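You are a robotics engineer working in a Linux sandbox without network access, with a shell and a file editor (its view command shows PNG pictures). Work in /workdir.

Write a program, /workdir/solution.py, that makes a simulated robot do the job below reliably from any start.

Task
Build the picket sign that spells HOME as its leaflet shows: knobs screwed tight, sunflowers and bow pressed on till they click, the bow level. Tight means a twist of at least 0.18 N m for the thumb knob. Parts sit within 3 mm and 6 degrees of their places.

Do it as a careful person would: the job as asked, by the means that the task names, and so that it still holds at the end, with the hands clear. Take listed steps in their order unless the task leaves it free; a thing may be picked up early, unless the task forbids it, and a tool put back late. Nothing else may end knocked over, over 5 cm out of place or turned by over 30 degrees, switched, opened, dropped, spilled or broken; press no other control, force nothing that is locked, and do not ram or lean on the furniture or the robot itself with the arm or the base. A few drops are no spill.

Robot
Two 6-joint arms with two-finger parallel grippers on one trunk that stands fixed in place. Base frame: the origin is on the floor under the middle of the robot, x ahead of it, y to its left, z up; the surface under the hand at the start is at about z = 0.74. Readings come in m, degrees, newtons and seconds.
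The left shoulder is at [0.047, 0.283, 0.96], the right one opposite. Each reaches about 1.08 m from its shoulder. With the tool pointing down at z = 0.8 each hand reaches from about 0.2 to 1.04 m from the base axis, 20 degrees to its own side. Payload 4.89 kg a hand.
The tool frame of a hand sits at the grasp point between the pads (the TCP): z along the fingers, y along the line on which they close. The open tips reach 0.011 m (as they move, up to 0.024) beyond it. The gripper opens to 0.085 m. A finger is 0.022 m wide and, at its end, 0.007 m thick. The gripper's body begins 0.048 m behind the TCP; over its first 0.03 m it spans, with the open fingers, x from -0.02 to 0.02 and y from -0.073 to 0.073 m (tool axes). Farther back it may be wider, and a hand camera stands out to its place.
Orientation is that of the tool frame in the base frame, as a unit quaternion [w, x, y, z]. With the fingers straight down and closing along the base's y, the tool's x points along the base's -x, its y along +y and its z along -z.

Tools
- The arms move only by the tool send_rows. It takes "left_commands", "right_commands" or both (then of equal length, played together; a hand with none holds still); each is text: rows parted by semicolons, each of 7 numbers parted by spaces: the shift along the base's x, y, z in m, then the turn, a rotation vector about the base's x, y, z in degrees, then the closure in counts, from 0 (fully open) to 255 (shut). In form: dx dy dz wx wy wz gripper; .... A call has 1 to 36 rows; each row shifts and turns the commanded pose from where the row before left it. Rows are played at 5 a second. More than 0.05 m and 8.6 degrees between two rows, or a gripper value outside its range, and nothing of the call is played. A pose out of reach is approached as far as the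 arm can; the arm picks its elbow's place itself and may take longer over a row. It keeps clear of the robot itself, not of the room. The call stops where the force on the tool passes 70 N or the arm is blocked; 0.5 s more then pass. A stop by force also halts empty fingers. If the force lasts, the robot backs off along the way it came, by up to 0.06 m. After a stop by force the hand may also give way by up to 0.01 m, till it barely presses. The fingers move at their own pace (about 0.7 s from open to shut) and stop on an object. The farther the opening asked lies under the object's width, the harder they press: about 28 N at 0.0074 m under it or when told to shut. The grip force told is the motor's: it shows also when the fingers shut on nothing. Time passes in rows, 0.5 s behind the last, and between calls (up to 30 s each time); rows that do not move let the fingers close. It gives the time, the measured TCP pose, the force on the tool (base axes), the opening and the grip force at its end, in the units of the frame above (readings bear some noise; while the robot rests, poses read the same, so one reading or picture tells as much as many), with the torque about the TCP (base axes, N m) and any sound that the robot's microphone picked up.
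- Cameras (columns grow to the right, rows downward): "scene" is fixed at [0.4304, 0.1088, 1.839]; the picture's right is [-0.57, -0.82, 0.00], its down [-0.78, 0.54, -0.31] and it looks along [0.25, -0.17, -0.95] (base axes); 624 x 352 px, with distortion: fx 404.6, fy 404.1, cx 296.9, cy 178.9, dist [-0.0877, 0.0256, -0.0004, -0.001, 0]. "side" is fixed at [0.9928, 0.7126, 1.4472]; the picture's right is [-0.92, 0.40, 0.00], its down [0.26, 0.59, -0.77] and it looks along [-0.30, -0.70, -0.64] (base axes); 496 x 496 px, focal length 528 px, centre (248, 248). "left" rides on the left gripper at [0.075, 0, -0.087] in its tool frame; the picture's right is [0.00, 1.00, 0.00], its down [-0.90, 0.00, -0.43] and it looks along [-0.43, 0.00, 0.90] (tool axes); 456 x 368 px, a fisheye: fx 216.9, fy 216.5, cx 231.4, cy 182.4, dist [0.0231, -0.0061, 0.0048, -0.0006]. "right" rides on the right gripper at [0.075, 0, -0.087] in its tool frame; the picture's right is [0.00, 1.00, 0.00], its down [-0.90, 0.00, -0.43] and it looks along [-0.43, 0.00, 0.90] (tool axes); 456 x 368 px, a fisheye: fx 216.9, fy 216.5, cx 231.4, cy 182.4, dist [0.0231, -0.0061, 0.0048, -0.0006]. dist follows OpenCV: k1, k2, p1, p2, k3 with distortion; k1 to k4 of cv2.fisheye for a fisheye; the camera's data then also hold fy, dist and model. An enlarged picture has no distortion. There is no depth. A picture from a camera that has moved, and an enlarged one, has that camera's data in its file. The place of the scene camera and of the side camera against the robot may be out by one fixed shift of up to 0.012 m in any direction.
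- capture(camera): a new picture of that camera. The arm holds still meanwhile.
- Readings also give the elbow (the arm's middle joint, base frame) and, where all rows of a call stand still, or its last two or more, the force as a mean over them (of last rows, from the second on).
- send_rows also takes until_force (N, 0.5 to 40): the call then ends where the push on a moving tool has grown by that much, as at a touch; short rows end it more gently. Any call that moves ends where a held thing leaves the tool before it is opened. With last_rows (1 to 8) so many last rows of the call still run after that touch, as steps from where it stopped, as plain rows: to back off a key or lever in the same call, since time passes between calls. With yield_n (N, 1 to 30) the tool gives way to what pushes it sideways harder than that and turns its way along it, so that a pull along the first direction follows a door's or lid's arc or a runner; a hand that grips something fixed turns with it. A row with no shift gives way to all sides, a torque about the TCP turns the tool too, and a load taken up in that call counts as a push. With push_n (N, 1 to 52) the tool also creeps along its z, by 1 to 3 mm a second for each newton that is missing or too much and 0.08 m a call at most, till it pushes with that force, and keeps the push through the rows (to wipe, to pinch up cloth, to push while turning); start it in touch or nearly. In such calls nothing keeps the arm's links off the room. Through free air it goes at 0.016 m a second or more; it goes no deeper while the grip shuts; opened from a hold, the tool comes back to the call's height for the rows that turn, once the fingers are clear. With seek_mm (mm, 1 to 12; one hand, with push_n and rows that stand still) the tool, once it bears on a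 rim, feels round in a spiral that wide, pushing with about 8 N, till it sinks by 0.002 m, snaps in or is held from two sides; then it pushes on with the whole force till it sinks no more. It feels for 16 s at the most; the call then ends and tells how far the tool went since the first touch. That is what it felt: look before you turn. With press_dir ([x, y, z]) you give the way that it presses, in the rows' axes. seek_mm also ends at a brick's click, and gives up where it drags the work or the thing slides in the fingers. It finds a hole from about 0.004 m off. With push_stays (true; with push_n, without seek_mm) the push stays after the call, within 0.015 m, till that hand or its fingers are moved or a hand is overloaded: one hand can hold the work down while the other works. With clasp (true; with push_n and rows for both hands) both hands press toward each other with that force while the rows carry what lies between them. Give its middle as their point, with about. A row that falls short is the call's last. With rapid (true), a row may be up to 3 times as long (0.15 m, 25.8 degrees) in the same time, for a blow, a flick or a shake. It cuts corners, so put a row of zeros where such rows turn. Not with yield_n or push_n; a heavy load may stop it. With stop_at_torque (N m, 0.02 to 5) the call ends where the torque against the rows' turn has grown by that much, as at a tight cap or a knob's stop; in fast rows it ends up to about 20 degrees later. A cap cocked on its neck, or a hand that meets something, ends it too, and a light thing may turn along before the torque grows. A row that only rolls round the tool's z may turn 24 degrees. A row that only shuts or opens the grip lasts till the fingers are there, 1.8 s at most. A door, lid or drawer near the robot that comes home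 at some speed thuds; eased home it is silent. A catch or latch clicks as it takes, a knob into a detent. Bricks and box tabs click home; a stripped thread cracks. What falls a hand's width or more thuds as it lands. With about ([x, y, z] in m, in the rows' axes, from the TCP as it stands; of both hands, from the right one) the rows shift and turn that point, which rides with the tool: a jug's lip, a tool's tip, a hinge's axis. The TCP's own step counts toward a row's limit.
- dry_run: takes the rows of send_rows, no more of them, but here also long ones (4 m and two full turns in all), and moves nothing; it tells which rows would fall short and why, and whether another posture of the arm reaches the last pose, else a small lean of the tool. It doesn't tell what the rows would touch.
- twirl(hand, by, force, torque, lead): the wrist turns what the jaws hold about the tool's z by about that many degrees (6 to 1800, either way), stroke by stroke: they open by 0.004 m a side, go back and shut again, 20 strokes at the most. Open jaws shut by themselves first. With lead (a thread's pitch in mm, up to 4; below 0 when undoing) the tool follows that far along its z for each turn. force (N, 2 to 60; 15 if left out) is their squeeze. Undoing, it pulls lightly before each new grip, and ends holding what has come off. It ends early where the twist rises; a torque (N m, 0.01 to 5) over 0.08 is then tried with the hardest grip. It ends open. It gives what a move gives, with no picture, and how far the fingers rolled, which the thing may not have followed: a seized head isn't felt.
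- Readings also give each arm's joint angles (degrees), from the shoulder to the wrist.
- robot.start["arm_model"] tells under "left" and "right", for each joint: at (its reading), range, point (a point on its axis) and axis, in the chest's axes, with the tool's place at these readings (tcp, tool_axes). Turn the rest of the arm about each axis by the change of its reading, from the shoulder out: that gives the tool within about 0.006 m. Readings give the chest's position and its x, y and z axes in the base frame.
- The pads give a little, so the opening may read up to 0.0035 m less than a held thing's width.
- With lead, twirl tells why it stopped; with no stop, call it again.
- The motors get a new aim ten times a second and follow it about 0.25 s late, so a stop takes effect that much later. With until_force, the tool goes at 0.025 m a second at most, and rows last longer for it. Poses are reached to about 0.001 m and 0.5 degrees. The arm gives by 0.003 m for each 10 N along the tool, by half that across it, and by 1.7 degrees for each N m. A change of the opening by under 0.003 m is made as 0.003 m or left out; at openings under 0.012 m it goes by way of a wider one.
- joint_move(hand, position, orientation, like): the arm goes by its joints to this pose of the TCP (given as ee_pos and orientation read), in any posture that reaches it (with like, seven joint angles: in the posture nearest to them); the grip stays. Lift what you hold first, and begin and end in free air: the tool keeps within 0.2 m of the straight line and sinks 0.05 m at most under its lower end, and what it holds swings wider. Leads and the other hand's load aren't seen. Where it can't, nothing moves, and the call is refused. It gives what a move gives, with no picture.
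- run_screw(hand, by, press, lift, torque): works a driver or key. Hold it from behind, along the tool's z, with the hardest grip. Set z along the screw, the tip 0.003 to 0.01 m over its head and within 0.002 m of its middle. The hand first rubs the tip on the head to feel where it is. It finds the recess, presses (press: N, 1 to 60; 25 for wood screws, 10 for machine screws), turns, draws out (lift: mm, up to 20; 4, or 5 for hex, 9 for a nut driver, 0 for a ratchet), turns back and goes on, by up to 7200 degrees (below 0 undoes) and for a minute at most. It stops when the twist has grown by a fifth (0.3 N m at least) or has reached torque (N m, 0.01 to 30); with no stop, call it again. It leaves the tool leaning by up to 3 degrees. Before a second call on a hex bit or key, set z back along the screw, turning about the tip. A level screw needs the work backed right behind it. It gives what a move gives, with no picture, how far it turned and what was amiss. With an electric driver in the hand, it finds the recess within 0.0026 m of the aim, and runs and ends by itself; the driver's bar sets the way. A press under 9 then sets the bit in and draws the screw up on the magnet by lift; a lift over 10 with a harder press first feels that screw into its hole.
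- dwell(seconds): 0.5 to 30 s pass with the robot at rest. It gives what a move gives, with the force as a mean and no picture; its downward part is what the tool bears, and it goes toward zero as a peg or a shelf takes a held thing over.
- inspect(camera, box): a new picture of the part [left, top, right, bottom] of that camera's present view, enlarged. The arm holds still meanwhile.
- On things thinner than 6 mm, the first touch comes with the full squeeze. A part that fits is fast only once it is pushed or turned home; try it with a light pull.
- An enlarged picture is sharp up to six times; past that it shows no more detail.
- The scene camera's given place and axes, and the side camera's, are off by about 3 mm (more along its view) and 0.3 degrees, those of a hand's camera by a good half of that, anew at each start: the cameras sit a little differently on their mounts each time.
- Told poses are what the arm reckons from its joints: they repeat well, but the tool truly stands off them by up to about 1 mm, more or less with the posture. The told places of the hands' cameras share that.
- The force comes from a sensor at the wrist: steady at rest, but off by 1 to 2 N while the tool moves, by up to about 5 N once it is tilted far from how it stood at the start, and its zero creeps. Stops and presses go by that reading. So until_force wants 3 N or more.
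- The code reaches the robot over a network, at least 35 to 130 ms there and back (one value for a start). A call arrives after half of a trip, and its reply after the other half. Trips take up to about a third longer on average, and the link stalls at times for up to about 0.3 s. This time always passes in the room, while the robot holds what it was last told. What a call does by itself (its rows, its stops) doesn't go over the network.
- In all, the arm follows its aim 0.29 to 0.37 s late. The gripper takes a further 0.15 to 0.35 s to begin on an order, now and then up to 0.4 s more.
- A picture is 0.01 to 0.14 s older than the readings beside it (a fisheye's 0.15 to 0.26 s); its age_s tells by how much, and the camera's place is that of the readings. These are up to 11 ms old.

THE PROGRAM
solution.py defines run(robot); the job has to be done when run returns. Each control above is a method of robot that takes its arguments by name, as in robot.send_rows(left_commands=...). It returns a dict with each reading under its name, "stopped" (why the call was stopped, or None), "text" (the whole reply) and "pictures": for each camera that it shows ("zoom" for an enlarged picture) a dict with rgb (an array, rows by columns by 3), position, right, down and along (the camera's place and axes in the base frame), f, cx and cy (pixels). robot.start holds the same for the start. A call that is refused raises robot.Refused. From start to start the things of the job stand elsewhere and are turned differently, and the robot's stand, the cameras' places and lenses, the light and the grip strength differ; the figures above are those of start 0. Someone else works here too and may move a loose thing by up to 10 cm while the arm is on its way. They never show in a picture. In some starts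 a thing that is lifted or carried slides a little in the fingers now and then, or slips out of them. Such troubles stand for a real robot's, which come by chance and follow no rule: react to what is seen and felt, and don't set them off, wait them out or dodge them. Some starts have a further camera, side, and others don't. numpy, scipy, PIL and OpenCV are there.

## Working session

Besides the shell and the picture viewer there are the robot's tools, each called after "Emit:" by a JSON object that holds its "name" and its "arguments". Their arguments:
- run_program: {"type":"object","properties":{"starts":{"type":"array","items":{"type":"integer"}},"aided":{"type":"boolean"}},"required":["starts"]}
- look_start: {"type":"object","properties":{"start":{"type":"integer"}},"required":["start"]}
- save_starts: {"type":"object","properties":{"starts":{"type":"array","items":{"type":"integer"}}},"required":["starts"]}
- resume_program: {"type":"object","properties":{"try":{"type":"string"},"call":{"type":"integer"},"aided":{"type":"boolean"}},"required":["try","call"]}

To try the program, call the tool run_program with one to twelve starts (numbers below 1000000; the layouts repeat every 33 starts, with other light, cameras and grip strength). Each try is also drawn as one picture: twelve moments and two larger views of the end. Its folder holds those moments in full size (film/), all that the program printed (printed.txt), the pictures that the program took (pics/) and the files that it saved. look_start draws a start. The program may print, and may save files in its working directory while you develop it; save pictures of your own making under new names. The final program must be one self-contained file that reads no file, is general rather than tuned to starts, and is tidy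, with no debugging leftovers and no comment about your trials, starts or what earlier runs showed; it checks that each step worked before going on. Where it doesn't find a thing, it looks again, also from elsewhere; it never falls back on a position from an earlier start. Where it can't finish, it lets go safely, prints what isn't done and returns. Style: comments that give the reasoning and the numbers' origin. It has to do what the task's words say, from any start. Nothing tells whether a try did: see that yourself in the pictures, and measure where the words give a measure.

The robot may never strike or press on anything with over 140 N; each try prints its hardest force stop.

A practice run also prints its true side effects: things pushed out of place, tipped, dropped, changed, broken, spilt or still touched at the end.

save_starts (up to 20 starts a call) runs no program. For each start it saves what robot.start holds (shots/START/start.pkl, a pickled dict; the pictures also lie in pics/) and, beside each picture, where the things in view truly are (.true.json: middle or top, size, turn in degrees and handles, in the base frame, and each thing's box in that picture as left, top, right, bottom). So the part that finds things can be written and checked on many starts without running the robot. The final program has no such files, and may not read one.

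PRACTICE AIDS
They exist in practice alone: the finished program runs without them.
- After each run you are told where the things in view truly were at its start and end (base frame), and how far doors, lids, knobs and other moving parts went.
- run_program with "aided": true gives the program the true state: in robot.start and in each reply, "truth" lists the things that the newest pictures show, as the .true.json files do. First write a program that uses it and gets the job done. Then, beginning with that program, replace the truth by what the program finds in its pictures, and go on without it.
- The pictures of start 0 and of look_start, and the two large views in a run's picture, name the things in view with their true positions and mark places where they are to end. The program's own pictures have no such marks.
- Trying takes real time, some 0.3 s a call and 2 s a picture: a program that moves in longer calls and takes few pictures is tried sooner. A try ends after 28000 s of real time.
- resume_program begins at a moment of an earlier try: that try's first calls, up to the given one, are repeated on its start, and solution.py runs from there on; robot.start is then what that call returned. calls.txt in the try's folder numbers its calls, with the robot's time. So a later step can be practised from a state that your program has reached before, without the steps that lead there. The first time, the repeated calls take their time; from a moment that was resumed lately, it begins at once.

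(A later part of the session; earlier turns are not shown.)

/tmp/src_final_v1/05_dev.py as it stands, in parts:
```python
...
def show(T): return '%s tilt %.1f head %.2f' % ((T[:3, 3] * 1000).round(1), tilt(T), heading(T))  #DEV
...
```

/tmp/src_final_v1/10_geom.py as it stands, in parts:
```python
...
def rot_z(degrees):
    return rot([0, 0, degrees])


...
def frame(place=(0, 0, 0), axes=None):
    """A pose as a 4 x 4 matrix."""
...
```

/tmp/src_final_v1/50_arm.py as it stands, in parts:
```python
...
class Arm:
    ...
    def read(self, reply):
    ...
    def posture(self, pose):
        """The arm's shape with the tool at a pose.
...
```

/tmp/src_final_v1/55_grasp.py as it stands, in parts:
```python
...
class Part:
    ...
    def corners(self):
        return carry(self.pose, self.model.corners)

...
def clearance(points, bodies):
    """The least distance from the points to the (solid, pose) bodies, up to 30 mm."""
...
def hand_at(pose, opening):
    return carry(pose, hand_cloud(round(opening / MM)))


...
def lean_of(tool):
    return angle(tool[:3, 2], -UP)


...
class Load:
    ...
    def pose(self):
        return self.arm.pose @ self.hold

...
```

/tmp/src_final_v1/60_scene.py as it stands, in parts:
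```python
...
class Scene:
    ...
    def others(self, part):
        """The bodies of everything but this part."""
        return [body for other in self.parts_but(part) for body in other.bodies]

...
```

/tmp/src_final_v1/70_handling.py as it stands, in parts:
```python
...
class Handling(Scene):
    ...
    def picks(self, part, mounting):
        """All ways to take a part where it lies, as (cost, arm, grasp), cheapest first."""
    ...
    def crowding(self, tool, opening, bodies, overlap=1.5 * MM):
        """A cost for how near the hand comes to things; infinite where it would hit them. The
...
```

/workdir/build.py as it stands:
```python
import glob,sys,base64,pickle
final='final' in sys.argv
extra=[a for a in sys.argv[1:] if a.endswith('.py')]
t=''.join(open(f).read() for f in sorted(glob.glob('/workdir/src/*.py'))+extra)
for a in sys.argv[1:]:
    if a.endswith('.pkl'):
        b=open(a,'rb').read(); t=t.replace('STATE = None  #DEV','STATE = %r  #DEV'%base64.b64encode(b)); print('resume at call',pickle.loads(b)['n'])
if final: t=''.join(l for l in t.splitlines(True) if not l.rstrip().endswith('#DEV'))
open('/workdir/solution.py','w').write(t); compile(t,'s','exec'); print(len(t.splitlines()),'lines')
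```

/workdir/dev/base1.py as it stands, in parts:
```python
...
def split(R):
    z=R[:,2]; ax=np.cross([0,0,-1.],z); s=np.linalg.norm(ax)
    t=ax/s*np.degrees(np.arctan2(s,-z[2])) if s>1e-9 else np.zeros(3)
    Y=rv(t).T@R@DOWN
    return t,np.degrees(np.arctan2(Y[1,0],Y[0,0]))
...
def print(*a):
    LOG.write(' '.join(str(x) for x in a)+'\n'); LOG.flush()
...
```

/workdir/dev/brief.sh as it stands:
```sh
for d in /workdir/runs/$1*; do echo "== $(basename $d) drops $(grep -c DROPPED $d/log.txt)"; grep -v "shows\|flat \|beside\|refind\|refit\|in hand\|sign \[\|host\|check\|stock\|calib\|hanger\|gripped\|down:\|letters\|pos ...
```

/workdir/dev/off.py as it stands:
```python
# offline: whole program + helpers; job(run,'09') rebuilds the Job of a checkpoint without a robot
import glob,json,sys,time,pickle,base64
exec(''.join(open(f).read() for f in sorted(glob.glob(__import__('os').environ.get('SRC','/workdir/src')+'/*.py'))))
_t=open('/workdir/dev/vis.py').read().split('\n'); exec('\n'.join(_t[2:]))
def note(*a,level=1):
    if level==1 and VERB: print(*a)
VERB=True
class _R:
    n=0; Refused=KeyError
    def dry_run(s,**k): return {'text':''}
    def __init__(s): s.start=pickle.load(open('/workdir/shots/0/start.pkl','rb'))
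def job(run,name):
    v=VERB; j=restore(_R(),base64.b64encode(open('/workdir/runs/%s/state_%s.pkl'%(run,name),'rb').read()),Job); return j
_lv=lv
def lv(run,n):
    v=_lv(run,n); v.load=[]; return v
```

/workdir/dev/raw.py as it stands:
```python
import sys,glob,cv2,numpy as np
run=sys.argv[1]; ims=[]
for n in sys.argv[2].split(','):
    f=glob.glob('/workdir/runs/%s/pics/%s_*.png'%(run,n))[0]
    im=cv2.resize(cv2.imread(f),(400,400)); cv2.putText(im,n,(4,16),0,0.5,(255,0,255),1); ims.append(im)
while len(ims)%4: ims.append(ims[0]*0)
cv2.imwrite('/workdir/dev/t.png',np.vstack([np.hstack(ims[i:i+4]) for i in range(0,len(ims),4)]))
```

```bash
cd /workdir; python3 build.py; md5sum solution.py; for s in 25 28 26; do echo $s $(grep -c . runs/052_start$s/calls.txt); done; grep -v -E '(dry_run|inspect|capture|send_rows|twirl)$' runs/052_start26/calls.txt | head
```

```text
2608 lines
537fcaaae05d1d68548233bd18c15b93  solution.py
25 943
28 1087
26 1565
```

Emit:
{"name": "run_program", "arguments": {"starts": [26,25,28]}}

```text
start 26: the program ran to its end; ended at 1960 s after 1153 calls; force stops 0; side effects: none; picture: runs/053_start26/film.png
truly, at the start (base frame, m): sign back middle [0.7, 0.035, 0.769], turned -90.0 degrees; white picket middle [0.647, 0.42, 0.765], turned -90.0 degrees; green picket middle [0.67, 0.335, 0.763], turned 97.0 degrees; white picket middle [0.647, -0.265, 0.765], turned -90.0 degrees; green picket middle [0.702, -0.396, 0.76], turned -66.0 degrees; cross rail middle [0.547, 0.035, 0.761], turned -90.0 degrees; cross rail middle [0.85, 0.035, 0.761], turned -90.0 degrees; letter h plaque middle [0.832, 0.348, 0.757], turned -91.0 degrees; wreath plaque middle [0.82, 0.42, 0.765], turned -90.0 degrees; letter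 m plaque middle [0.941, -0.277, 0.748], turned 114.0 degrees; letter e plaque middle [0.851, -0.16, 0.757], turned -62.0 degrees; thumb knob middle [0.571, 0.235, 0.758], turned 34.0 degrees; sunflower button middle [0.701, 0.232, 0.759], turned 82.0 degrees; thumb knob middle [0.625, 0.245, 0.758], turned -90.0 degrees; sunflower button middle [0.755, 0.245, 0.759], turned -90.0 degrees; thumb knob middle [0.548, -0.143, 0.758], turned 11.0 degrees
truly, at the end (base frame, m): sign back middle [0.698, 0.037, 0.769], turned -90.0 degrees; white picket middle [0.696, 0.135, 0.771], turned -91.0 degrees; green picket middle [0.696, 0.07, 0.771], turned -90.0 degrees; white picket middle [0.696, 0.004, 0.771], turned -90.0 degrees; green picket middle [0.696, -0.062, 0.771], turned -90.0 degrees; cross rail middle [0.622, 0.037, 0.776], turned -90.0 degrees; cross rail middle [0.747, 0.036, 0.776], turned -90.0 degrees; letter h plaque middle [0.685, 0.135, 0.78], turned -91.0 degrees; wreath plaque middle [0.685, 0.07, 0.788], turned -90.0 degrees; letter m plaque middle [0.685, 0.004, 0.78], turned -90.0 degrees; letter e plaque middle [0.685, -0.062, 0.78], turned -90.0 degrees; thumb knob middle [0.623, 0.136, 0.79], turned 8.0 degrees; sunflower button middle [0.747, 0.07, 0.792], turned 81.0 degrees; thumb knob middle [0.747, 0.136, 0.79], turned -112.0 degrees; sunflower button middle [0.623, 0.07, 0.792], turned -90.0 degrees; thumb knob middle [0.622, -0.062, 0.79], turned -16.0 degrees
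Stopped: the bow didn't go on
Not mounted: bow

start 25: the program ran to its end; ended at 1995 s after 1032 calls; force stops 0; side effects: none; picture: runs/053_start25/film.png
truly, at the start (base frame, m): sign back middle [0.75, -0.015, 0.769], turned -90.0 degrees; white picket middle [0.696, 0.37, 0.765], turned -90.0 degrees; green picket middle [0.696, 0.285, 0.765], turned -90.0 degrees; white picket middle [0.696, -0.315, 0.765], turned -90.0 degrees; green picket middle [0.739, -0.433, 0.762], turned -101.0 degrees; cross rail middle [0.597, -0.015, 0.761], turned -90.0 degrees; cross rail middle [0.9, -0.015, 0.761], turned -90.0 degrees; letter h plaque middle [0.87, 0.285, 0.757], turned -90.0 degrees; wreath plaque middle [0.933, 0.367, 0.763], turned -83.0 degrees; letter m plaque middle [0.924, -0.292, 0.757], turned 140.0 degrees; letter e plaque middle [0.946, -0.39, 0.754], turned 108.0 degrees; thumb knob middle [0.577, 0.175, 0.758], turned 42.0 degrees; sunflower button middle [0.753, 0.171, 0.759], turned -8.0 degrees; thumb knob middle [0.658, 0.175, 0.758], turned -78.0 degrees; sunflower button middle [0.805, 0.195, 0.759], turned -90.0 degrees; thumb knob middle [0.609, -0.181, 0.758], turned -60.0 degrees
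truly, at the end (base frame, m): sign back middle [0.748, -0.016, 0.769], turned -90.0 degrees; white picket middle [0.746, 0.083, 0.771], turned -90.0 degrees; green picket middle [0.746, 0.017, 0.771], turned -90.0 degrees; white picket middle [0.746, -0.049, 0.771], turned -90.0 degrees; green picket middle [0.746, -0.115, 0.771], turned -90.0 degrees; cross rail middle [0.673, -0.016, 0.776], turned -90.0 degrees; cross rail middle [0.797, -0.017, 0.776], turned -90.0 degrees; letter h plaque middle [0.734, 0.083, 0.78], turned -90.0 degrees; wreath plaque middle [0.735, 0.016, 0.788], turned -89.0 degrees; letter m plaque middle [0.735, -0.049, 0.78], turned -90.0 degrees; letter e plaque middle [0.735, -0.115, 0.78], turned -90.0 degrees; thumb knob middle [0.673, 0.083, 0.79], turned 12.0 degrees; sunflower button middle [0.797, 0.017, 0.792], turned -9.0 degrees; thumb knob middle [0.797, 0.083, 0.79], turned -99.0 degrees; sunflower button middle [0.673, 0.017, 0.792], turned -90.0 degrees; thumb knob middle [0.673, -0.115, 0.79], turned -87.0 degrees
The sign is finished.

start 28: the program ran to its end; ended at 1885 s after 900 calls; force stops 0; side effects: none; picture: runs/053_start28/film.png
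truly, at the start (base frame, m): sign back middle [0.65, 0.035, 0.769], turned -90.0 degrees; white picket middle [0.588, 0.415, 0.765], turned 92.0 degrees; green picket middle [0.597, 0.335, 0.765], turned -90.0 degrees; white picket middle [0.597, -0.265, 0.765], turned -90.0 degrees; green picket middle [0.561, -0.399, 0.757], turned -49.0 degrees; cross rail middle [0.497, 0.035, 0.761], turned -90.0 degrees; cross rail middle [0.8, 0.035, 0.761], turned -90.0 degrees; letter h plaque middle [0.808, 0.343, 0.757], turned 136.0 degrees; wreath plaque middle [0.77, 0.42, 0.765], turned -90.0 degrees; letter m plaque middle [0.754, -0.374, 0.757], turned 65.0 degrees; letter e plaque middle [0.966, -0.23, 0.748], turned -133.0 degrees; thumb knob middle [0.491, 0.203, 0.758], turned -39.0 degrees; sunflower button middle [0.64, 0.245, 0.759], turned -90.0 degrees; thumb knob middle [0.588, 0.255, 0.758], turned -84.0 degrees; sunflower button middle [0.705, 0.245, 0.759], turned -90.0 degrees; thumb knob middle [0.456, -0.176, 0.753], turned -108.0 degrees
truly, at the end (base frame, m): sign back middle [0.649, 0.036, 0.769], turned -90.0 degrees; white picket middle [0.646, 0.135, 0.771], turned -90.0 degrees; green picket middle [0.647, 0.068, 0.771], turned -90.0 degrees; white picket middle [0.646, 0.003, 0.771], turned -90.0 degrees; green picket middle [0.646, -0.063, 0.771], turned -90.0 degrees; cross rail middle [0.573, 0.036, 0.776], turned -90.0 degrees; cross rail middle [0.697, 0.036, 0.776], turned -90.0 degrees; letter h plaque middle [0.634, 0.135, 0.78], turned 90.0 degrees; wreath plaque middle [0.635, 0.068, 0.788], turned -90.0 degrees; letter m plaque middle [0.635, 0.003, 0.78], turned -90.0 degrees; letter e plaque middle [0.635, -0.063,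 0.78], turned -90.0 degrees; thumb knob middle [0.573, 0.135, 0.79], turned -62.0 degrees; sunflower button middle [0.573, 0.069, 0.792], turned -90.0 degrees; thumb knob middle [0.697, 0.135, 0.79], turned -108.0 degrees; sunflower button middle [0.697, 0.069, 0.792], turned -91.0 degrees; thumb knob middle [0.573, -0.063, 0.79], turned -149.0 degrees
The sign is finished.
```

```bash
cd /workdir; awk '/STEP 18/{f=1} f' runs/053_start26/log.txt | cut -c1-260 | head -50; ls runs/053_start26/*.pkl | grep state | tail -2
```

```text
STEP 18 bow (18.0, 33.0, 34.7) t 1713.1
    refind [(0.59, [10.0, 2.0], 80.0, 'bow')]
      poses ['0.77@0', '0.51@179', '0.73@1', '0.73@1', '0.73@1', '0.51@179', '0.51@179']
      shows 243 covered 0.81 share 0.94
      shows 244 covered 0.79 share 0.80
  located bow [1011.   336.3  740. ] tilt 0.0 head 84.55 share 0.72 views 242 
  NO PLAN
    refind [(0.61, [-5.0, -4.0], 80.0, 'bow')]
      poses ['0.90@0', '0.85@1', '0.85@1', '0.85@1', '0.85@1', '0.57@179', '0.57@179']
      shows 246 covered 0.80 share 0.91
      shows 247 covered 0.79 share 0.90
  located bow [1011.5  336.2  739.5] tilt 0.1 head 84.64 share 0.84 views 245 
  NO PLAN
    refind [(0.62, [-8.0, 4.0], 80.0, 'bow')]
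      poses ['0.92@0', '0.63@179', '0.87@0', '0.87@0', '0.87@0', '0.63@179', '0.63@179']
      shows 249 covered 0.74 share 0.93
      shows 250 covered 0.77 share 0.89
  located bow [1011.2  336.4  740.5] tilt 0.1 head 84.74 share 0.87 views 248 
  NO PLAN
    refind [(0.6, [-7.0, -1.0], 80.0, 'bow')]
      poses ['0.90@0', '0.62@180', '0.84@0', '0.84@0', '0.84@0', '0.62@180', '0.61@180']
      shows 252 covered 0.82 share 0.94
      shows 253 covered 0.80 share 0.89
  located bow [1011.7  336.4  739.9] tilt 0.1 head 84.70 share 0.84 views 251 
  DRAG [-17.32 -10.     0.  ] inf
    refind [(0.61, [-5.0, -4.0], 80.0, 'bow')]
      poses ['0.88@0', '0.81@2', '0.82@2', '0.82@2', '0.81@2', '0.53@178', '0.53@178']
      shows 255 covered 0.79 share 0.90
      shows 256 covered 0.79 share 0.88
  located bow [1011.9  336.6  738.9] tilt 0.2 head 84.62 share 0.83 views 254 
  NO PLAN
    refind [(0.63, [-8.0, 4.0], 80.0, 'bow')]
      poses ['0.92@0', '0.87@1', '0.87@1', '0.87@1', '0.87@1', '0.63@179', '0.63@179']
      shows 258 covered 0.74 share 0.94
      shows 259 covered 0.76 share 0.88
  located bow [1010.9  336.3  740.3] tilt 0.1 head 84.63 share 0.87 views 257 
  NO PLAN
    refind [(0.6, [-8.0, 1.0], 80.0, 'bow')]
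      poses ['0.91@0', '0.62@180', '0.86@0', '0.86@0', '0.86@0', '0.62@180', '0.62@180']
      shows 261 covered 0.82 share 0.92
      shows 262 covered 0.80 share 0.88
  located bow [1011.1  336.1  740.2] tilt 0.0 head 84.66 share 0.85 views 260 
  NO PLAN
    refind [(0.61, [-5.0, -4.0], 80.0, 'bow')]
      poses ['0.89@0', '0.83@1', '0.83@1', '0.83@1', '0.83@1', '0.58@179', '0.58@179']
      shows 264 covered 0.79 share 0.90
      shows 265 covered 0.77 share 0.89
  located bow [1010.9  336.   741. ] tilt 0.1 head 84.82 share 0.83 views 263 
  DRAG [-17.32 -10.     0.  ] inf
    refind [(0.62, [-7.0, 4.0], 80.0, 'bow')]
runs/053_start26/state_17.pkl
runs/053_start26/state_18.pkl
```

```bash
cd /workdir; sh dev/brief.sh 053 2 260 | cut -c1-240 | head -80
```

```text
== 053_start25 drops 3
3 green: L19 RES WRONG L18 dir DROPPED L19 RES L0 dir 
== 053_start26 drops 0
18 bow: L0 NO L0 NO L0 NO L0 DRAG L0 NO L0 NO L0 NO L0 DRAG L0 NO L0 NO L0 NO L0 DRAG L0 NO L0 NO L0 NO L0 DRAG L0 NO L0 NO L0 NO L0 DRAG L0 NO L0 NO L0 NO L0 DRAG TRACE File job.build() ~~~~~~~~~^^ File self.do_step(name, ~~~~~~~~~~~~^^^^^
== 053_start28 drops 2
```

```bash
cd /workdir; awk '/STEP 18/{f=1} f' runs/053_start26/full.txt | grep -m6 -A3 rehearsal | cut -c1-700; cat > /tmp/b1.py <<'E'
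exec(open('/workdir/dev/off.py').read())
j=job('053_start26','18')
part=[p for p in j.loose if p.kind=='bow'][0]
part.pose=frame([1.0112,0.3363,0.740],rot_z(84.7))
print('leaflet',[(show(T),s.corners.min(0),s.corners.max(0)) for s,T in j.room.leaflet])
print('table',j.room.table, 'base',j.arms[0].base, j.arms[0].bound)
for m in (True,False):
    ps=j.picks(part,m); print(m,len(ps))
    for c,a,g in ps[:25]:
        t=part.pose@g.tool
        print(' ',round(c,2),a.side,g.name,g.pitch,'lean %.0f'%lean_of(t),a.posture(t),'crowd',j.crowding(t,g.width+0.016,j.others(part)),j.crowding(t,g.width+0.008,j.others(part)),'leaf',clearance(hand_at(t,g.width+0.008),j.room.leaflet))
E
python3 /tmp/b1.py 2>&1 | sed 's/np.float64//g' | cut -c1-330
```

```text
leaflet [('[936.5  73.  740. ] tilt 0.00 head -6.20', array([ 0.    , -0.2118,  0.    ]), array([0.3   , 0.2118, 0.265 ]))]
table [[ 0.497 -0.596]
 [ 1.295 -0.596]
 [ 1.295  0.661]
 [ 0.497  0.661]] base [0.06   0.4201 0.96  ] 0.758
True 1
  1.07 left (270, 11.4, 0, 0, [0.0, 0.0, 0.0]) -10 lean 10 Posture(stretch=(0.9809142830500308), bearing=(3.4525416609814243), twist=(-8.6215840683175), out=(0.5383312886731657), low=(0.9186494220070756)) crowd inf inf leaf -0.009051769880930816
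False 4
  0.67 left (270, 11.4, 0, 0, [0.0, 0.0, 0.0]) -10 lean 10 Posture(stretch=(0.9809142830500308), bearing=(3.4525416609814243), twist=(-8.6215840683175), out=(0.5383312886731657), low=(0.9186494220070756)) crowd inf inf leaf -0.009051769880930816
  1.39 left (270, 11.4, 0, 0, [0.0, 0.0, 0.0]) -20 lean 20 Posture(stretch=(0.9309980603737756), bearing=(3.902750743230818), twist=(-8.656426908951717), out=(0.5418704885362137), low=(0.8915159202466847)) crowd inf inf leaf -0.003575484920221028
  2.36 left (270, 11.4, 0, 0, [0.0, 0.0, 0.0]) -30 lean 30 Posture(stretch=(0.8893197622976889), bearing=(4.369617985567638), twist=(-8.393982243010377), out=(0.545403134550323), low=(0.8576830772040247)) crowd inf inf leaf -0.000994468460347897
  3.59 left (270, 11.4, 0, 0, [0.0, 0.0, 0.0]) -40 lean 40 Posture(stretch=(0.8591091607240573), bearing=(4.834509279748955), twist=(-7.796986460167602), out=(0.5488993446433106), low=(0.8132472751163196)) crowd inf inf leaf -0.000993372138245241
```

```bash
cd /workdir; grep -n -i "leaflet" src/40_survey.py src/20_models.py src/30_fit.py | head -30; awk '/^class Room/{f=1} f' src/40_survey.py; grep -n "def gripper_solids" -A32 src/*.py; grep -n "^BOW" -B3 -A12 src/20_models.py
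```

```text
src/40_survey.py:76:    With a room, sight lines that meet the leaflet or pass the table's edge are left out.
src/40_survey.py:91:            hiding = view.gripper + view.load + (room.leaflet if room else [])
src/40_survey.py:274:    """The fixed things, from a plan at the table's height: table, board, leaflet and walls."""
src/40_survey.py:278:        self.table, self.board, self.leaflet = None, None, []
src/40_survey.py:292:                self.leaflet = self.wedge_over(sheet)
src/40_survey.py:296:        """The leaflet is an A-frame behind the board; its foot is the near side of the paper."""
class Room:
    """The fixed things, from a plan at the table's height: table, board, leaflet and walls."""

    def __init__(self, views):
        self.plan = plan = Plan(views, *REACHED, 0.003, TABLE_Z)
        self.table, self.board, self.leaflet = None, None, []
        blue = plan.patches(plan.masks['table'], 0.003, 0.03)
        if not blue:
            return
        self.blue = np.vstack(blue)
        self.table = rectangle_round(self.blue)
        top = plan.area(self.table, -0.004)
        wooden = (plan.masks['board'] | plan.masks['brown']) & top
        for wood in plan.patches(wooden, 0.05, 0.015)[:1]:
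            # Seen from over its middle, the board's top reaches out by 3 mm in this plan.
            self.board = rectangle_round(wood)
            self.board -= 0.003 * np.sign(self.board - self.board.mean(0))
            top[:plan.cells(self.board + 0.009)[:, 1].max()] = False
            for sheet in plan.patches(plan.masks['paper'] & top, 0.015, 0)[:1]:
                self.leaflet = self.wedge_over(sheet)

    @staticmethod
    def wedge_over(sheet):
        """The leaflet is an A-frame behind the board; its foot is the near side of the paper."""
        hull = cv2.approxPolyDP(cv2.convexHull(sheet.astype(np.float32)), 0.008, True)[:, 0]
        sides = [(a, b - a) for a, b in zip(hull, np.roll(hull, -1, 0))
                 if a[1] - b[1] > max(0.1, 2 * abs(a[0] - b[0]))]  # those that face the robot
        if not sides:
            return []
        corner, side = max(sides, key=lambda side: np.linalg.norm(side[1]))
        axes = rot_z(np.degrees(np.arctan2(side[0], -side[1])))
        # Seams between the pictures bend that side, so its ends are taken from a 20 mm strip.
        behind, along = ((sheet - corner) @ axes[:2, :2]).T
        right, left = np.percentile(along[behind < 0.02], (0, 100))
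        foot = frame(np.r_[corner, TABLE_Z] + axes[:, 1] * (left + right) / 2, axes)
        # It is an A3 sheet leaning back by 30 degrees; an unseen strip may be on either side.
        half = 210 + abs((left - right) / MM - 420) / 2
        return [(Solid(np.vstack([outline(oblong(0, 300, -half, half), 0),
                                  outline(oblong(130, 170, -half, half), 265)])), foot)]

    def slab(self):
        return prism(self.board / MM, TABLE_Z / MM - 9, BOARD_Z / MM)

    def over_ground(self, points):
        """The least distance of the points from the table and the board; below 0 inside them."""
        return min(points[:, 2].min() - TABLE_Z, self.slab.gap(points).min())

    def heights_near(self, point):
        """What a small thing at this place may stand on: table, board or, at its rim, either."""
        return [height for height, there in ((TABLE_Z, not within(self.board, point, 0.012)),
                                             (BOARD_Z, within(self.board, point, -0.008))) if there]

    def bound(self, sense):
        """How far an arm's links may go to one side: to the table's edge, unless floor shows
        beyond it, as a wall may stand right there."""
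        if self.table is None:
            return 0.0
        edge = (self.blue[:, 1] * sense).max() - 0.003
        strip = self.plan.area([(x, (edge + y) * sense) for x in (0.4, 1.0) for y in (0.05, 0.15)])
        seen = np.count_nonzero(strip & self.plan.seen)
        floor = np.count_nonzero(strip & (self.plan.masks['board'] | self.plan.masks['brown']))
        return edge + (0.1 if floor > max(0.5 * seen, 200) else 0.0)
src/30_fit.py:11:def gripper_solids(opening):
src/30_fit.py-12-    """Pads, finger links and body in the tool frame."""
src/30_fit.py-13-    y, tip = opening / 2 / MM, tip_reach(opening) / MM
src/30_fit.py-14-    solids = [prism(oblong(-38, 38, -38, 38), -75, -130), prism(oblong(-20, 20, -38, 38), -48, -80)]
src/30_fit.py-15-    for side in (1, -1):
src/30_fit.py-16-        solids.append(prism(oblong(-11, 11, side * y, side * (y + 7)), tip - 38, tip))
src/30_fit.py-17-        links = [(9, y + 7, tip - 5), (9, y + 14, tip - 8), (13, y + 2, tip - 38),
src/30_fit.py-18-                 (14, y + 22, tip - 36), (14, y / 2 + 54, tip - 50), (20, y + 2, tip - 46),
src/30_fit.py-19-                 (20, 8, -60), (20, 70, -65)]
src/30_fit.py-20-        solids.append(Solid([np.array([s * a, side * b, c]) * MM
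src/30_fit.py-21-                             for a, b, c in links for s in (1, -1)]))
src/30_fit.py-22-    return solids
src/30_fit.py-23-
src/30_fit.py-24-
src/30_fit.py-25-class View:
src/30_fit.py-26-    """A hand camera's picture with the camera's pose (x right, y down, z along).
src/30_fit.py-27-
src/30_fit.py-28-    That pose is reckoned from the tool's, so that what is seen and where the hand goes agree.
src/30_fit.py-29-    """
src/30_fit.py-30-
src/30_fit.py-31-    def __init__(self, picture, tool, mount, opening):
src/30_fit.py-32-        self.tool, self.camera = tool, tool @ mount
src/30_fit.py-33-        self.focal = np.array([picture['f'], picture.get('fy', picture['f'])], float)
src/30_fit.py-34-        self.centre = np.array([picture['cx'], picture['cy']], float) - 0.5  # told from the corner
src/30_fit.py-35-        self.fisheye = picture['dist'] if picture.get('model') == 'fisheye' else None
src/30_fit.py-36-        self.rgb = np.asarray(picture['rgb'], np.float32)
src/30_fit.py-37-        self.gripper = [(solid, self.tool) for solid in gripper_solids(opening)]
src/30_fit.py-38-        self.blurred = {}
src/30_fit.py-39-
src/30_fit.py-40-    @property
src/30_fit.py-41-    def eye(self):
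src/30_fit.py-42-        return self.camera[:3, 3]
src/30_fit.py-43-
107-
108-
109-LOBE = [(2.8, 5), (7.4, 16.7), (7.3, 19.7), (5.9, 21.8), (3.6, 22.9)]
110:BOW_SOLIDS = [turned([(5.7, 0), (5.7, 11.7)])] + [
111-    prism([(flip * x, side * y) for x, y in LOBE for flip in (1, -1)], 0, 10.4) for side in (1, -1)]
112:BOW = Model(BOW_SOLIDS, [Layer(BOW_SOLIDS)], 180)
113-
114-# The mouth of the hole under a knob, a sunflower or the bow, in a frame turned upside down.
115-BORE = Model([STALK], [Layer([ring(3.2, 0)], DARK)])
116-
117-MODELS = {'back': BACK, 'white picket': PICKET, 'green picket': PICKET, 'rail': RAIL, 'knob': KNOB,
118-          'sunflower': SUNFLOWER, 'plaque': BARE_PLAQUE, 'wreath': WREATH, 'bow': BOW,
119-          **{letter: letter_plaque(letter) for letter in LETTERS}}
```

Emit:
{"name": "look_start", "arguments": {"start": 26}}

```text
time_s: 0.0
left_ee_pos: [0.6029, 0.2154, 1.0384]
left_orientation: [0.0, 0.0, 1.0, 0.0]
left_ft_force: [0.0, 0.0, 0.0]
left_ft_torque: [0.0, 0.0, 0.0]
left_width: 0.0853
left_grasp_force: 0.0
left_joint angles: [7.3, 11.5, 0.0, 92.7, 104.2, 90.0, 7.3]
left_elbow: [0.1431, 0.4019, 1.3759]
right_ee_pos: [0.6714, -0.2678, 1.0061]
right_orientation: [0.0, 0.0, 1.0, 0.0]
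right_ft_force: [0.0, 0.0, 0.0]
right_ft_torque: [0.0, 0.0, 0.0]
right_width: 0.0853
right_grasp_force: 0.1
right_joint angles: [1.7, 19.3, 0.0, 87.4, 106.7, 90.0, 1.7]
right_elbow: [0.1999, -0.4091, 1.361]
chest position: [-0.0, 0.0001, 0.96]
chest axes: [[1.0, 0.0, 0.0], [0.0, 1.0, 0.0], [0.0, 0.0, 1.0]]
pictures: runs/054_start26/pics/000_scene.png, runs/054_start26/pics/000_right.png, runs/054_start26/pics/000_left.png, runs/054_start26/pics/000_side.png
```

```bash
cd /workdir; python3 - <<'E'
import cv2,glob,numpy as np
a=cv2.imread('runs/054_start26/pics/000_side.png'); b=cv2.imread('runs/054_start26/pics/000_scene.png')
print(a.shape,b.shape)
h=800
cv2.imwrite('dev/t.png',np.hstack([cv2.resize(x,(x.shape[1]*h//x.shape[0],h)) for x in (a,)]))
E
ls runs/054_start26/pics; python3 -c "
import json,glob
for f in glob.glob('/workdir/runs/054_start26/pics/*.json'): print(f, open(f).read()[:300])"; ls shots | tr '\n' ' '
```

```text
(496, 496, 3) (352, 624, 3)
000_left.json
000_left.png
000_right.json
000_right.png
000_scene.json
000_scene.png
000_side.json
000_side.png
/workdir/runs/054_start26/pics/000_left.json {"position": [0.5281, 0.217, 1.1251], "right": [-0.0002, 1.0, -0.0014], "down": [0.9028, 0.0007, 0.4301], "along": [0.4301, -0.0011, -0.9028], "f": 216.9, "cx": 231.4, "cy": 182.4, "fy": 216.5, "dist": [0.0231, -0.0061, 0.0048, -0.0006], "model": "fisheye", "age_s": 0.188}
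/workdir/runs/054_start26/pics/000_scene.json {"position": [0.9253, -0.0599, 1.8611], "right": [0.3455, 0.9384, 0.0], "down": [0.9161, -0.3372, -0.217], "along": [-0.2036, 0.075, -0.9762], "f": 382.9, "cx": 296.9, "cy": 178.9, "fy": 382.5, "dist": [-0.0877, 0.0256, -0.0004, -0.001, 0], "model": "radial", "age_s": 0.112}
/workdir/runs/054_start26/pics/000_side.json {"position": [0.404, 1.0199, 1.6612], "right": [-0.9347, -0.3553, 0.0], "down": [-0.2441, 0.6421, -0.7267], "along": [0.2582, -0.6793, -0.687], "f": 681.4, "cx": 248.0, "cy": 248.0, "age_s": 0.108}
/workdir/runs/054_start26/pics/000_right.json {"position": [0.596, -0.2691, 1.0934], "right": [0.0003, 1.0, -0.0017], "down": [0.9032, 0.0004, 0.4293], "along": [0.4293, -0.0018, -0.9032], "f": 216.9, "cx": 231.4, "cy": 182.4, "fy": 216.5, "dist": [0.0231, -0.0061, 0.0048, -0.0006], "model": "fisheye", "age_s": 0.196}
0 1 10 11 12 13 14 15 16 17 18 19 2 3 4 5 6 7 8 9 
```

View /workdir/dev/t.png

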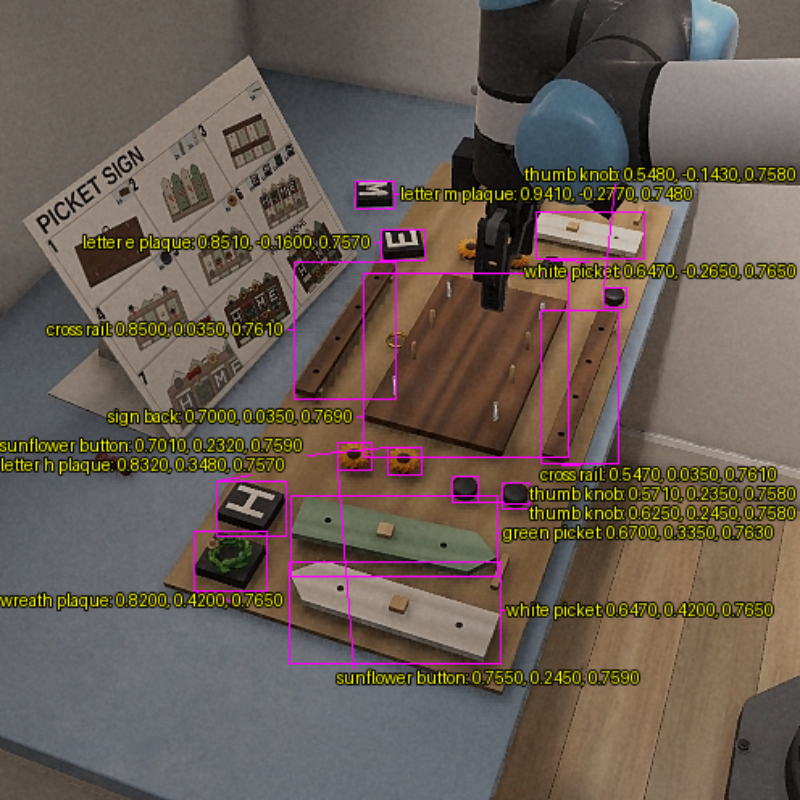

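```bash
cd /workdir; grep -c twirl runs/052_start26/calls.txt; grep twirl runs/052_start26/calls.txt | tr '\n' ';'; echo; grep STEP runs/053_start26/log.txt | cut -c1-60 | tr '\n' ';'; echo; python3 - <<'E'
import glob,cv2,numpy as np,re
fs=sorted(glob.glob('/workdir/runs/052_start26/pics/*_left.png')+glob.glob('/workdir/runs/052_start26/pics/*_right.png'),key=lambda f:int(f.split('/')[-1].split('_')[0]))
print([f.split('/')[-1][:-4] for f in fs])
E
```

```text
12
697 781.6 s twirl;698 844.8 s twirl;699 880.1 s twirl;740 991.8 s twirl;741 1055.1 s twirl;742 1089.6 s twirl;775 1195.4 s twirl;776 1259.7 s twirl;777 1296.0 s twirl;841 1454.3 s twirl;842 1517.6 s twirl;843 1552.8 s twirl;
STEP 0 white picket (0, 99.0, 0) t 86.4;STEP 1 green picket (0, 33.0, 0) t 131.5;STEP 2 white picket (0, -33.0, 0) t 178.1;STEP 3 green picket (0, -99.0, 0) t 234.8;STEP 4 rail (62.0, 0, 9.0) t 330.4;STEP 5 rail (-62.0, 0, 9.0) t 377.9;STEP 6 knob (62.0, 99.0, 18.0) t 429.8;STEP 7 knob (-62.0, 99.0, 18.0) t 643.9;STEP 8 knob (62.0, -99.0, 18.0) t 846.0;STEP 9 knob (-62.0, -99.0, 18.0) t 1063.0;STEP 10 sunflower (62.0, 33.0, 18.0) t 1275.3;STEP 11 sunflower (-62.0, 33.0, 18.0) t 1333.0;STEP 12 sunflower (62.0, -33.0, 18.0) t 1379.2;STEP 13 sunflower (-62.0, -33.0, 18.0) t 1442.2;STEP 14 H (0, 99.0, 9.0) t 1496.5;STEP 15 wreath (0, 33.0, 9.0) t 1547.7;STEP 16 M (0, -33.0, 9.0) t 1598.7;STEP 17 E (0, -99.0, 9.0) t 1665.5;STEP 18 bow (18.0, 33.0, 34.7) t 1713.1;
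['000_left', '000_right', '005_left', '008_left', '010_left', '014_right', '017_right', '019_right', '055_left', '101_left', '129_left', '175_right', '219_right', '253_right', '281_right', '302_right', '403_right', '505_right', '519_right', '640_right', '673_right', '716_left', '760_left', '806_right', '843_right', '845_right', '853_left', '855_left', '857_left', '860_right', '862_right', '864_right', '866_right', '913_left', '956_left', '1002_right', '1044_right', '1088_left', '1110_left', '1131_left', '1176_left', '1220_right', '1226_right', '1263_right', '1307_left', '1323_left', '1339_left', '1355_left', '1362_left', '1378_left', '1394_left', '1410_left', '1416_left', '1432_left', '1448_left', '1464_left', '1470_left', '1486_left', '1502_left', '1519_left', '1525_left', '1541_left', '1557_left', '1573_left', '1579_left', '1595_left', '1611_left', '1627_left']
```

```bash
cd /workdir; python3 dev/raw.py 052_start26 219,253,281,302,403,505,519,640,673,843,845,913; ls runs/052_start26/pics | grep png | sort -n | awk -F_ '$1>219 && $1<680{printf "%s ",$1}'; echo; awk '$1>215 && $1<660 && $4!="dry_run"{printf "%s:%s:%s ",$1,int($2),substr($4,1,4)}' runs/052_start26/calls.txt
```

```text
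221 223 230 240 243 247 253 256 258 261 269 276 281 283 285 291 296 302 305 307 391 396 403 405 407 490 497 505 507 509 519 522 524 607 615 619 622 623 624 635 636 638 640 642 644 647 652 655 658 659 660 668 669 671 673 675 677 
216:329:send 217:330:send 218:332:send 219:332:capt 220:335:send 221:335:insp 222:337:send 223:337:insp 225:342:send 226:342:insp 227:343:send 228:344:send 229:347:send 230:348:send 231:349:send 232:350:send 233:351:send 234:351:insp 235:353:send 236:354:send 237:355:send 238:356:send 239:358:send 240:358:insp 241:360:send 242:361:send 243:363:send 244:365:send 245:365:capt 246:368:send 247:368:insp 248:370:send 249:370:insp 253:377:send 254:378:insp 255:379:send 256:382:send 257:383:send 258:384:send 259:384:insp 260:385:send 261:386:send 262:388:send 263:389:send 264:392:send 265:392:capt 266:395:send 267:395:insp 268:397:send 269:397:insp 351:425:send 352:425:insp 353:427:send 354:429:send 355:430:send 356:432:send 357:432:insp 358:433:send 359:435:send 360:436:send 361:437:send 362:441:send 363:441:capt 364:443:send 365:443:insp 366:446:send 367:446:insp 448:472:send 449:472:insp 450:474:send 451:476:send 452:477:send 453:478:send 454:480:send 455:481:send 456:481:insp 457:482:send 458:483:send 459:485:send 460:487:send 461:488:send 462:490:send 463:490:capt 464:493:send 465:493:insp 466:495:send 467:495:insp 468:501:send 469:502:send 470:503:send 471:504:send 472:505:send 473:508:send 474:510:send 475:512:send 476:515:send 477:515:capt 478:517:send 479:517:insp 480:520:send 481:520:insp 563:542:send 564:542:insp 565:543:send 566:546:send 567:547:send 568:548:send 569:549:send 570:550:send 571:550:insp 572:552:send 573:553:send 574:554:send 575:554:insp 576:556:send 577:559:send 578:559:insp 579:559:insp 580:559:insp 581:563:send 582:564:send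 583:565:send 584:566:send 585:567:send 586:572:send 587:573:send 588:574:send 589:576:send 590:576:insp 591:577:insp 592:578:send 593:579:insp 594:581:send 595:581:capt 596:583:send 597:584:insp 598:586:send 599:586:insp 601:592:send 602:592:insp 603:593:send 604:594:send 605:597:send 606:598:send 607:598:insp 608:599:send 609:601:send 610:601:insp 611:603:send 612:606:send 613:606:insp 614:606:insp 615:606:insp 616:609:send 617:610:send 618:614:send 619:616:send 620:617:send 621:619:send 622:619:insp 623:619:insp 624:621:send 625:621:insp 626:625:send 627:625:capt 628:627:send 629:628:insp 630:630:send 631:630:insp 633:637:send 634:641:send 635:641:insp 636:642:send 637:643:send 638:644:send 639:646:send 640:648:send 641:649:send 642:650:send 643:652:send 644:653:send 645:653:insp 646:654:send 647:656:send 648:656:insp 649:658:send 650:659:send 651:660:insp 652:660:insp 653:660:insp 654:663:send 655:664:send 656:665:send 657:666:send 658:667:send 659:671:send 
```

View /workdir/dev/t.png

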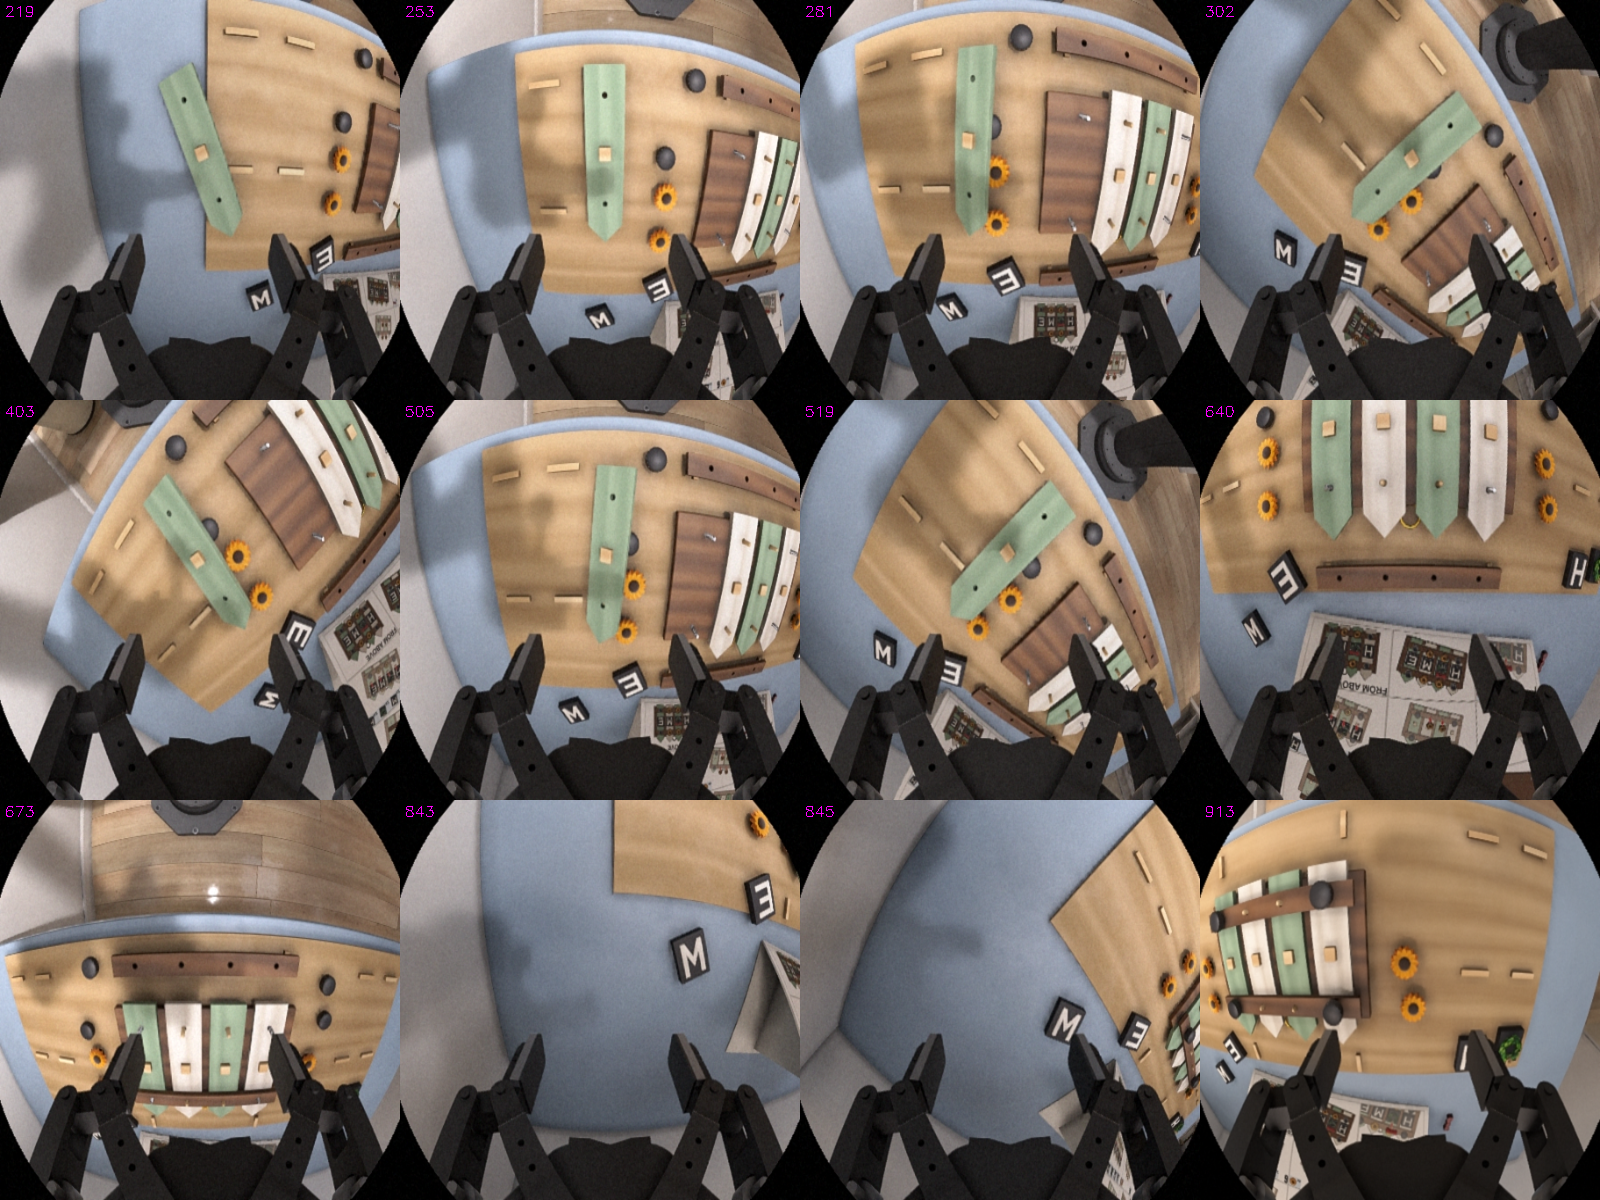

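```bash
cd /workdir; python3 dev/raw.py 052_start26 256,258,261,269,276,283,285,291,296,305,391,396,405,490,497,607
```

```text
(no output)
```

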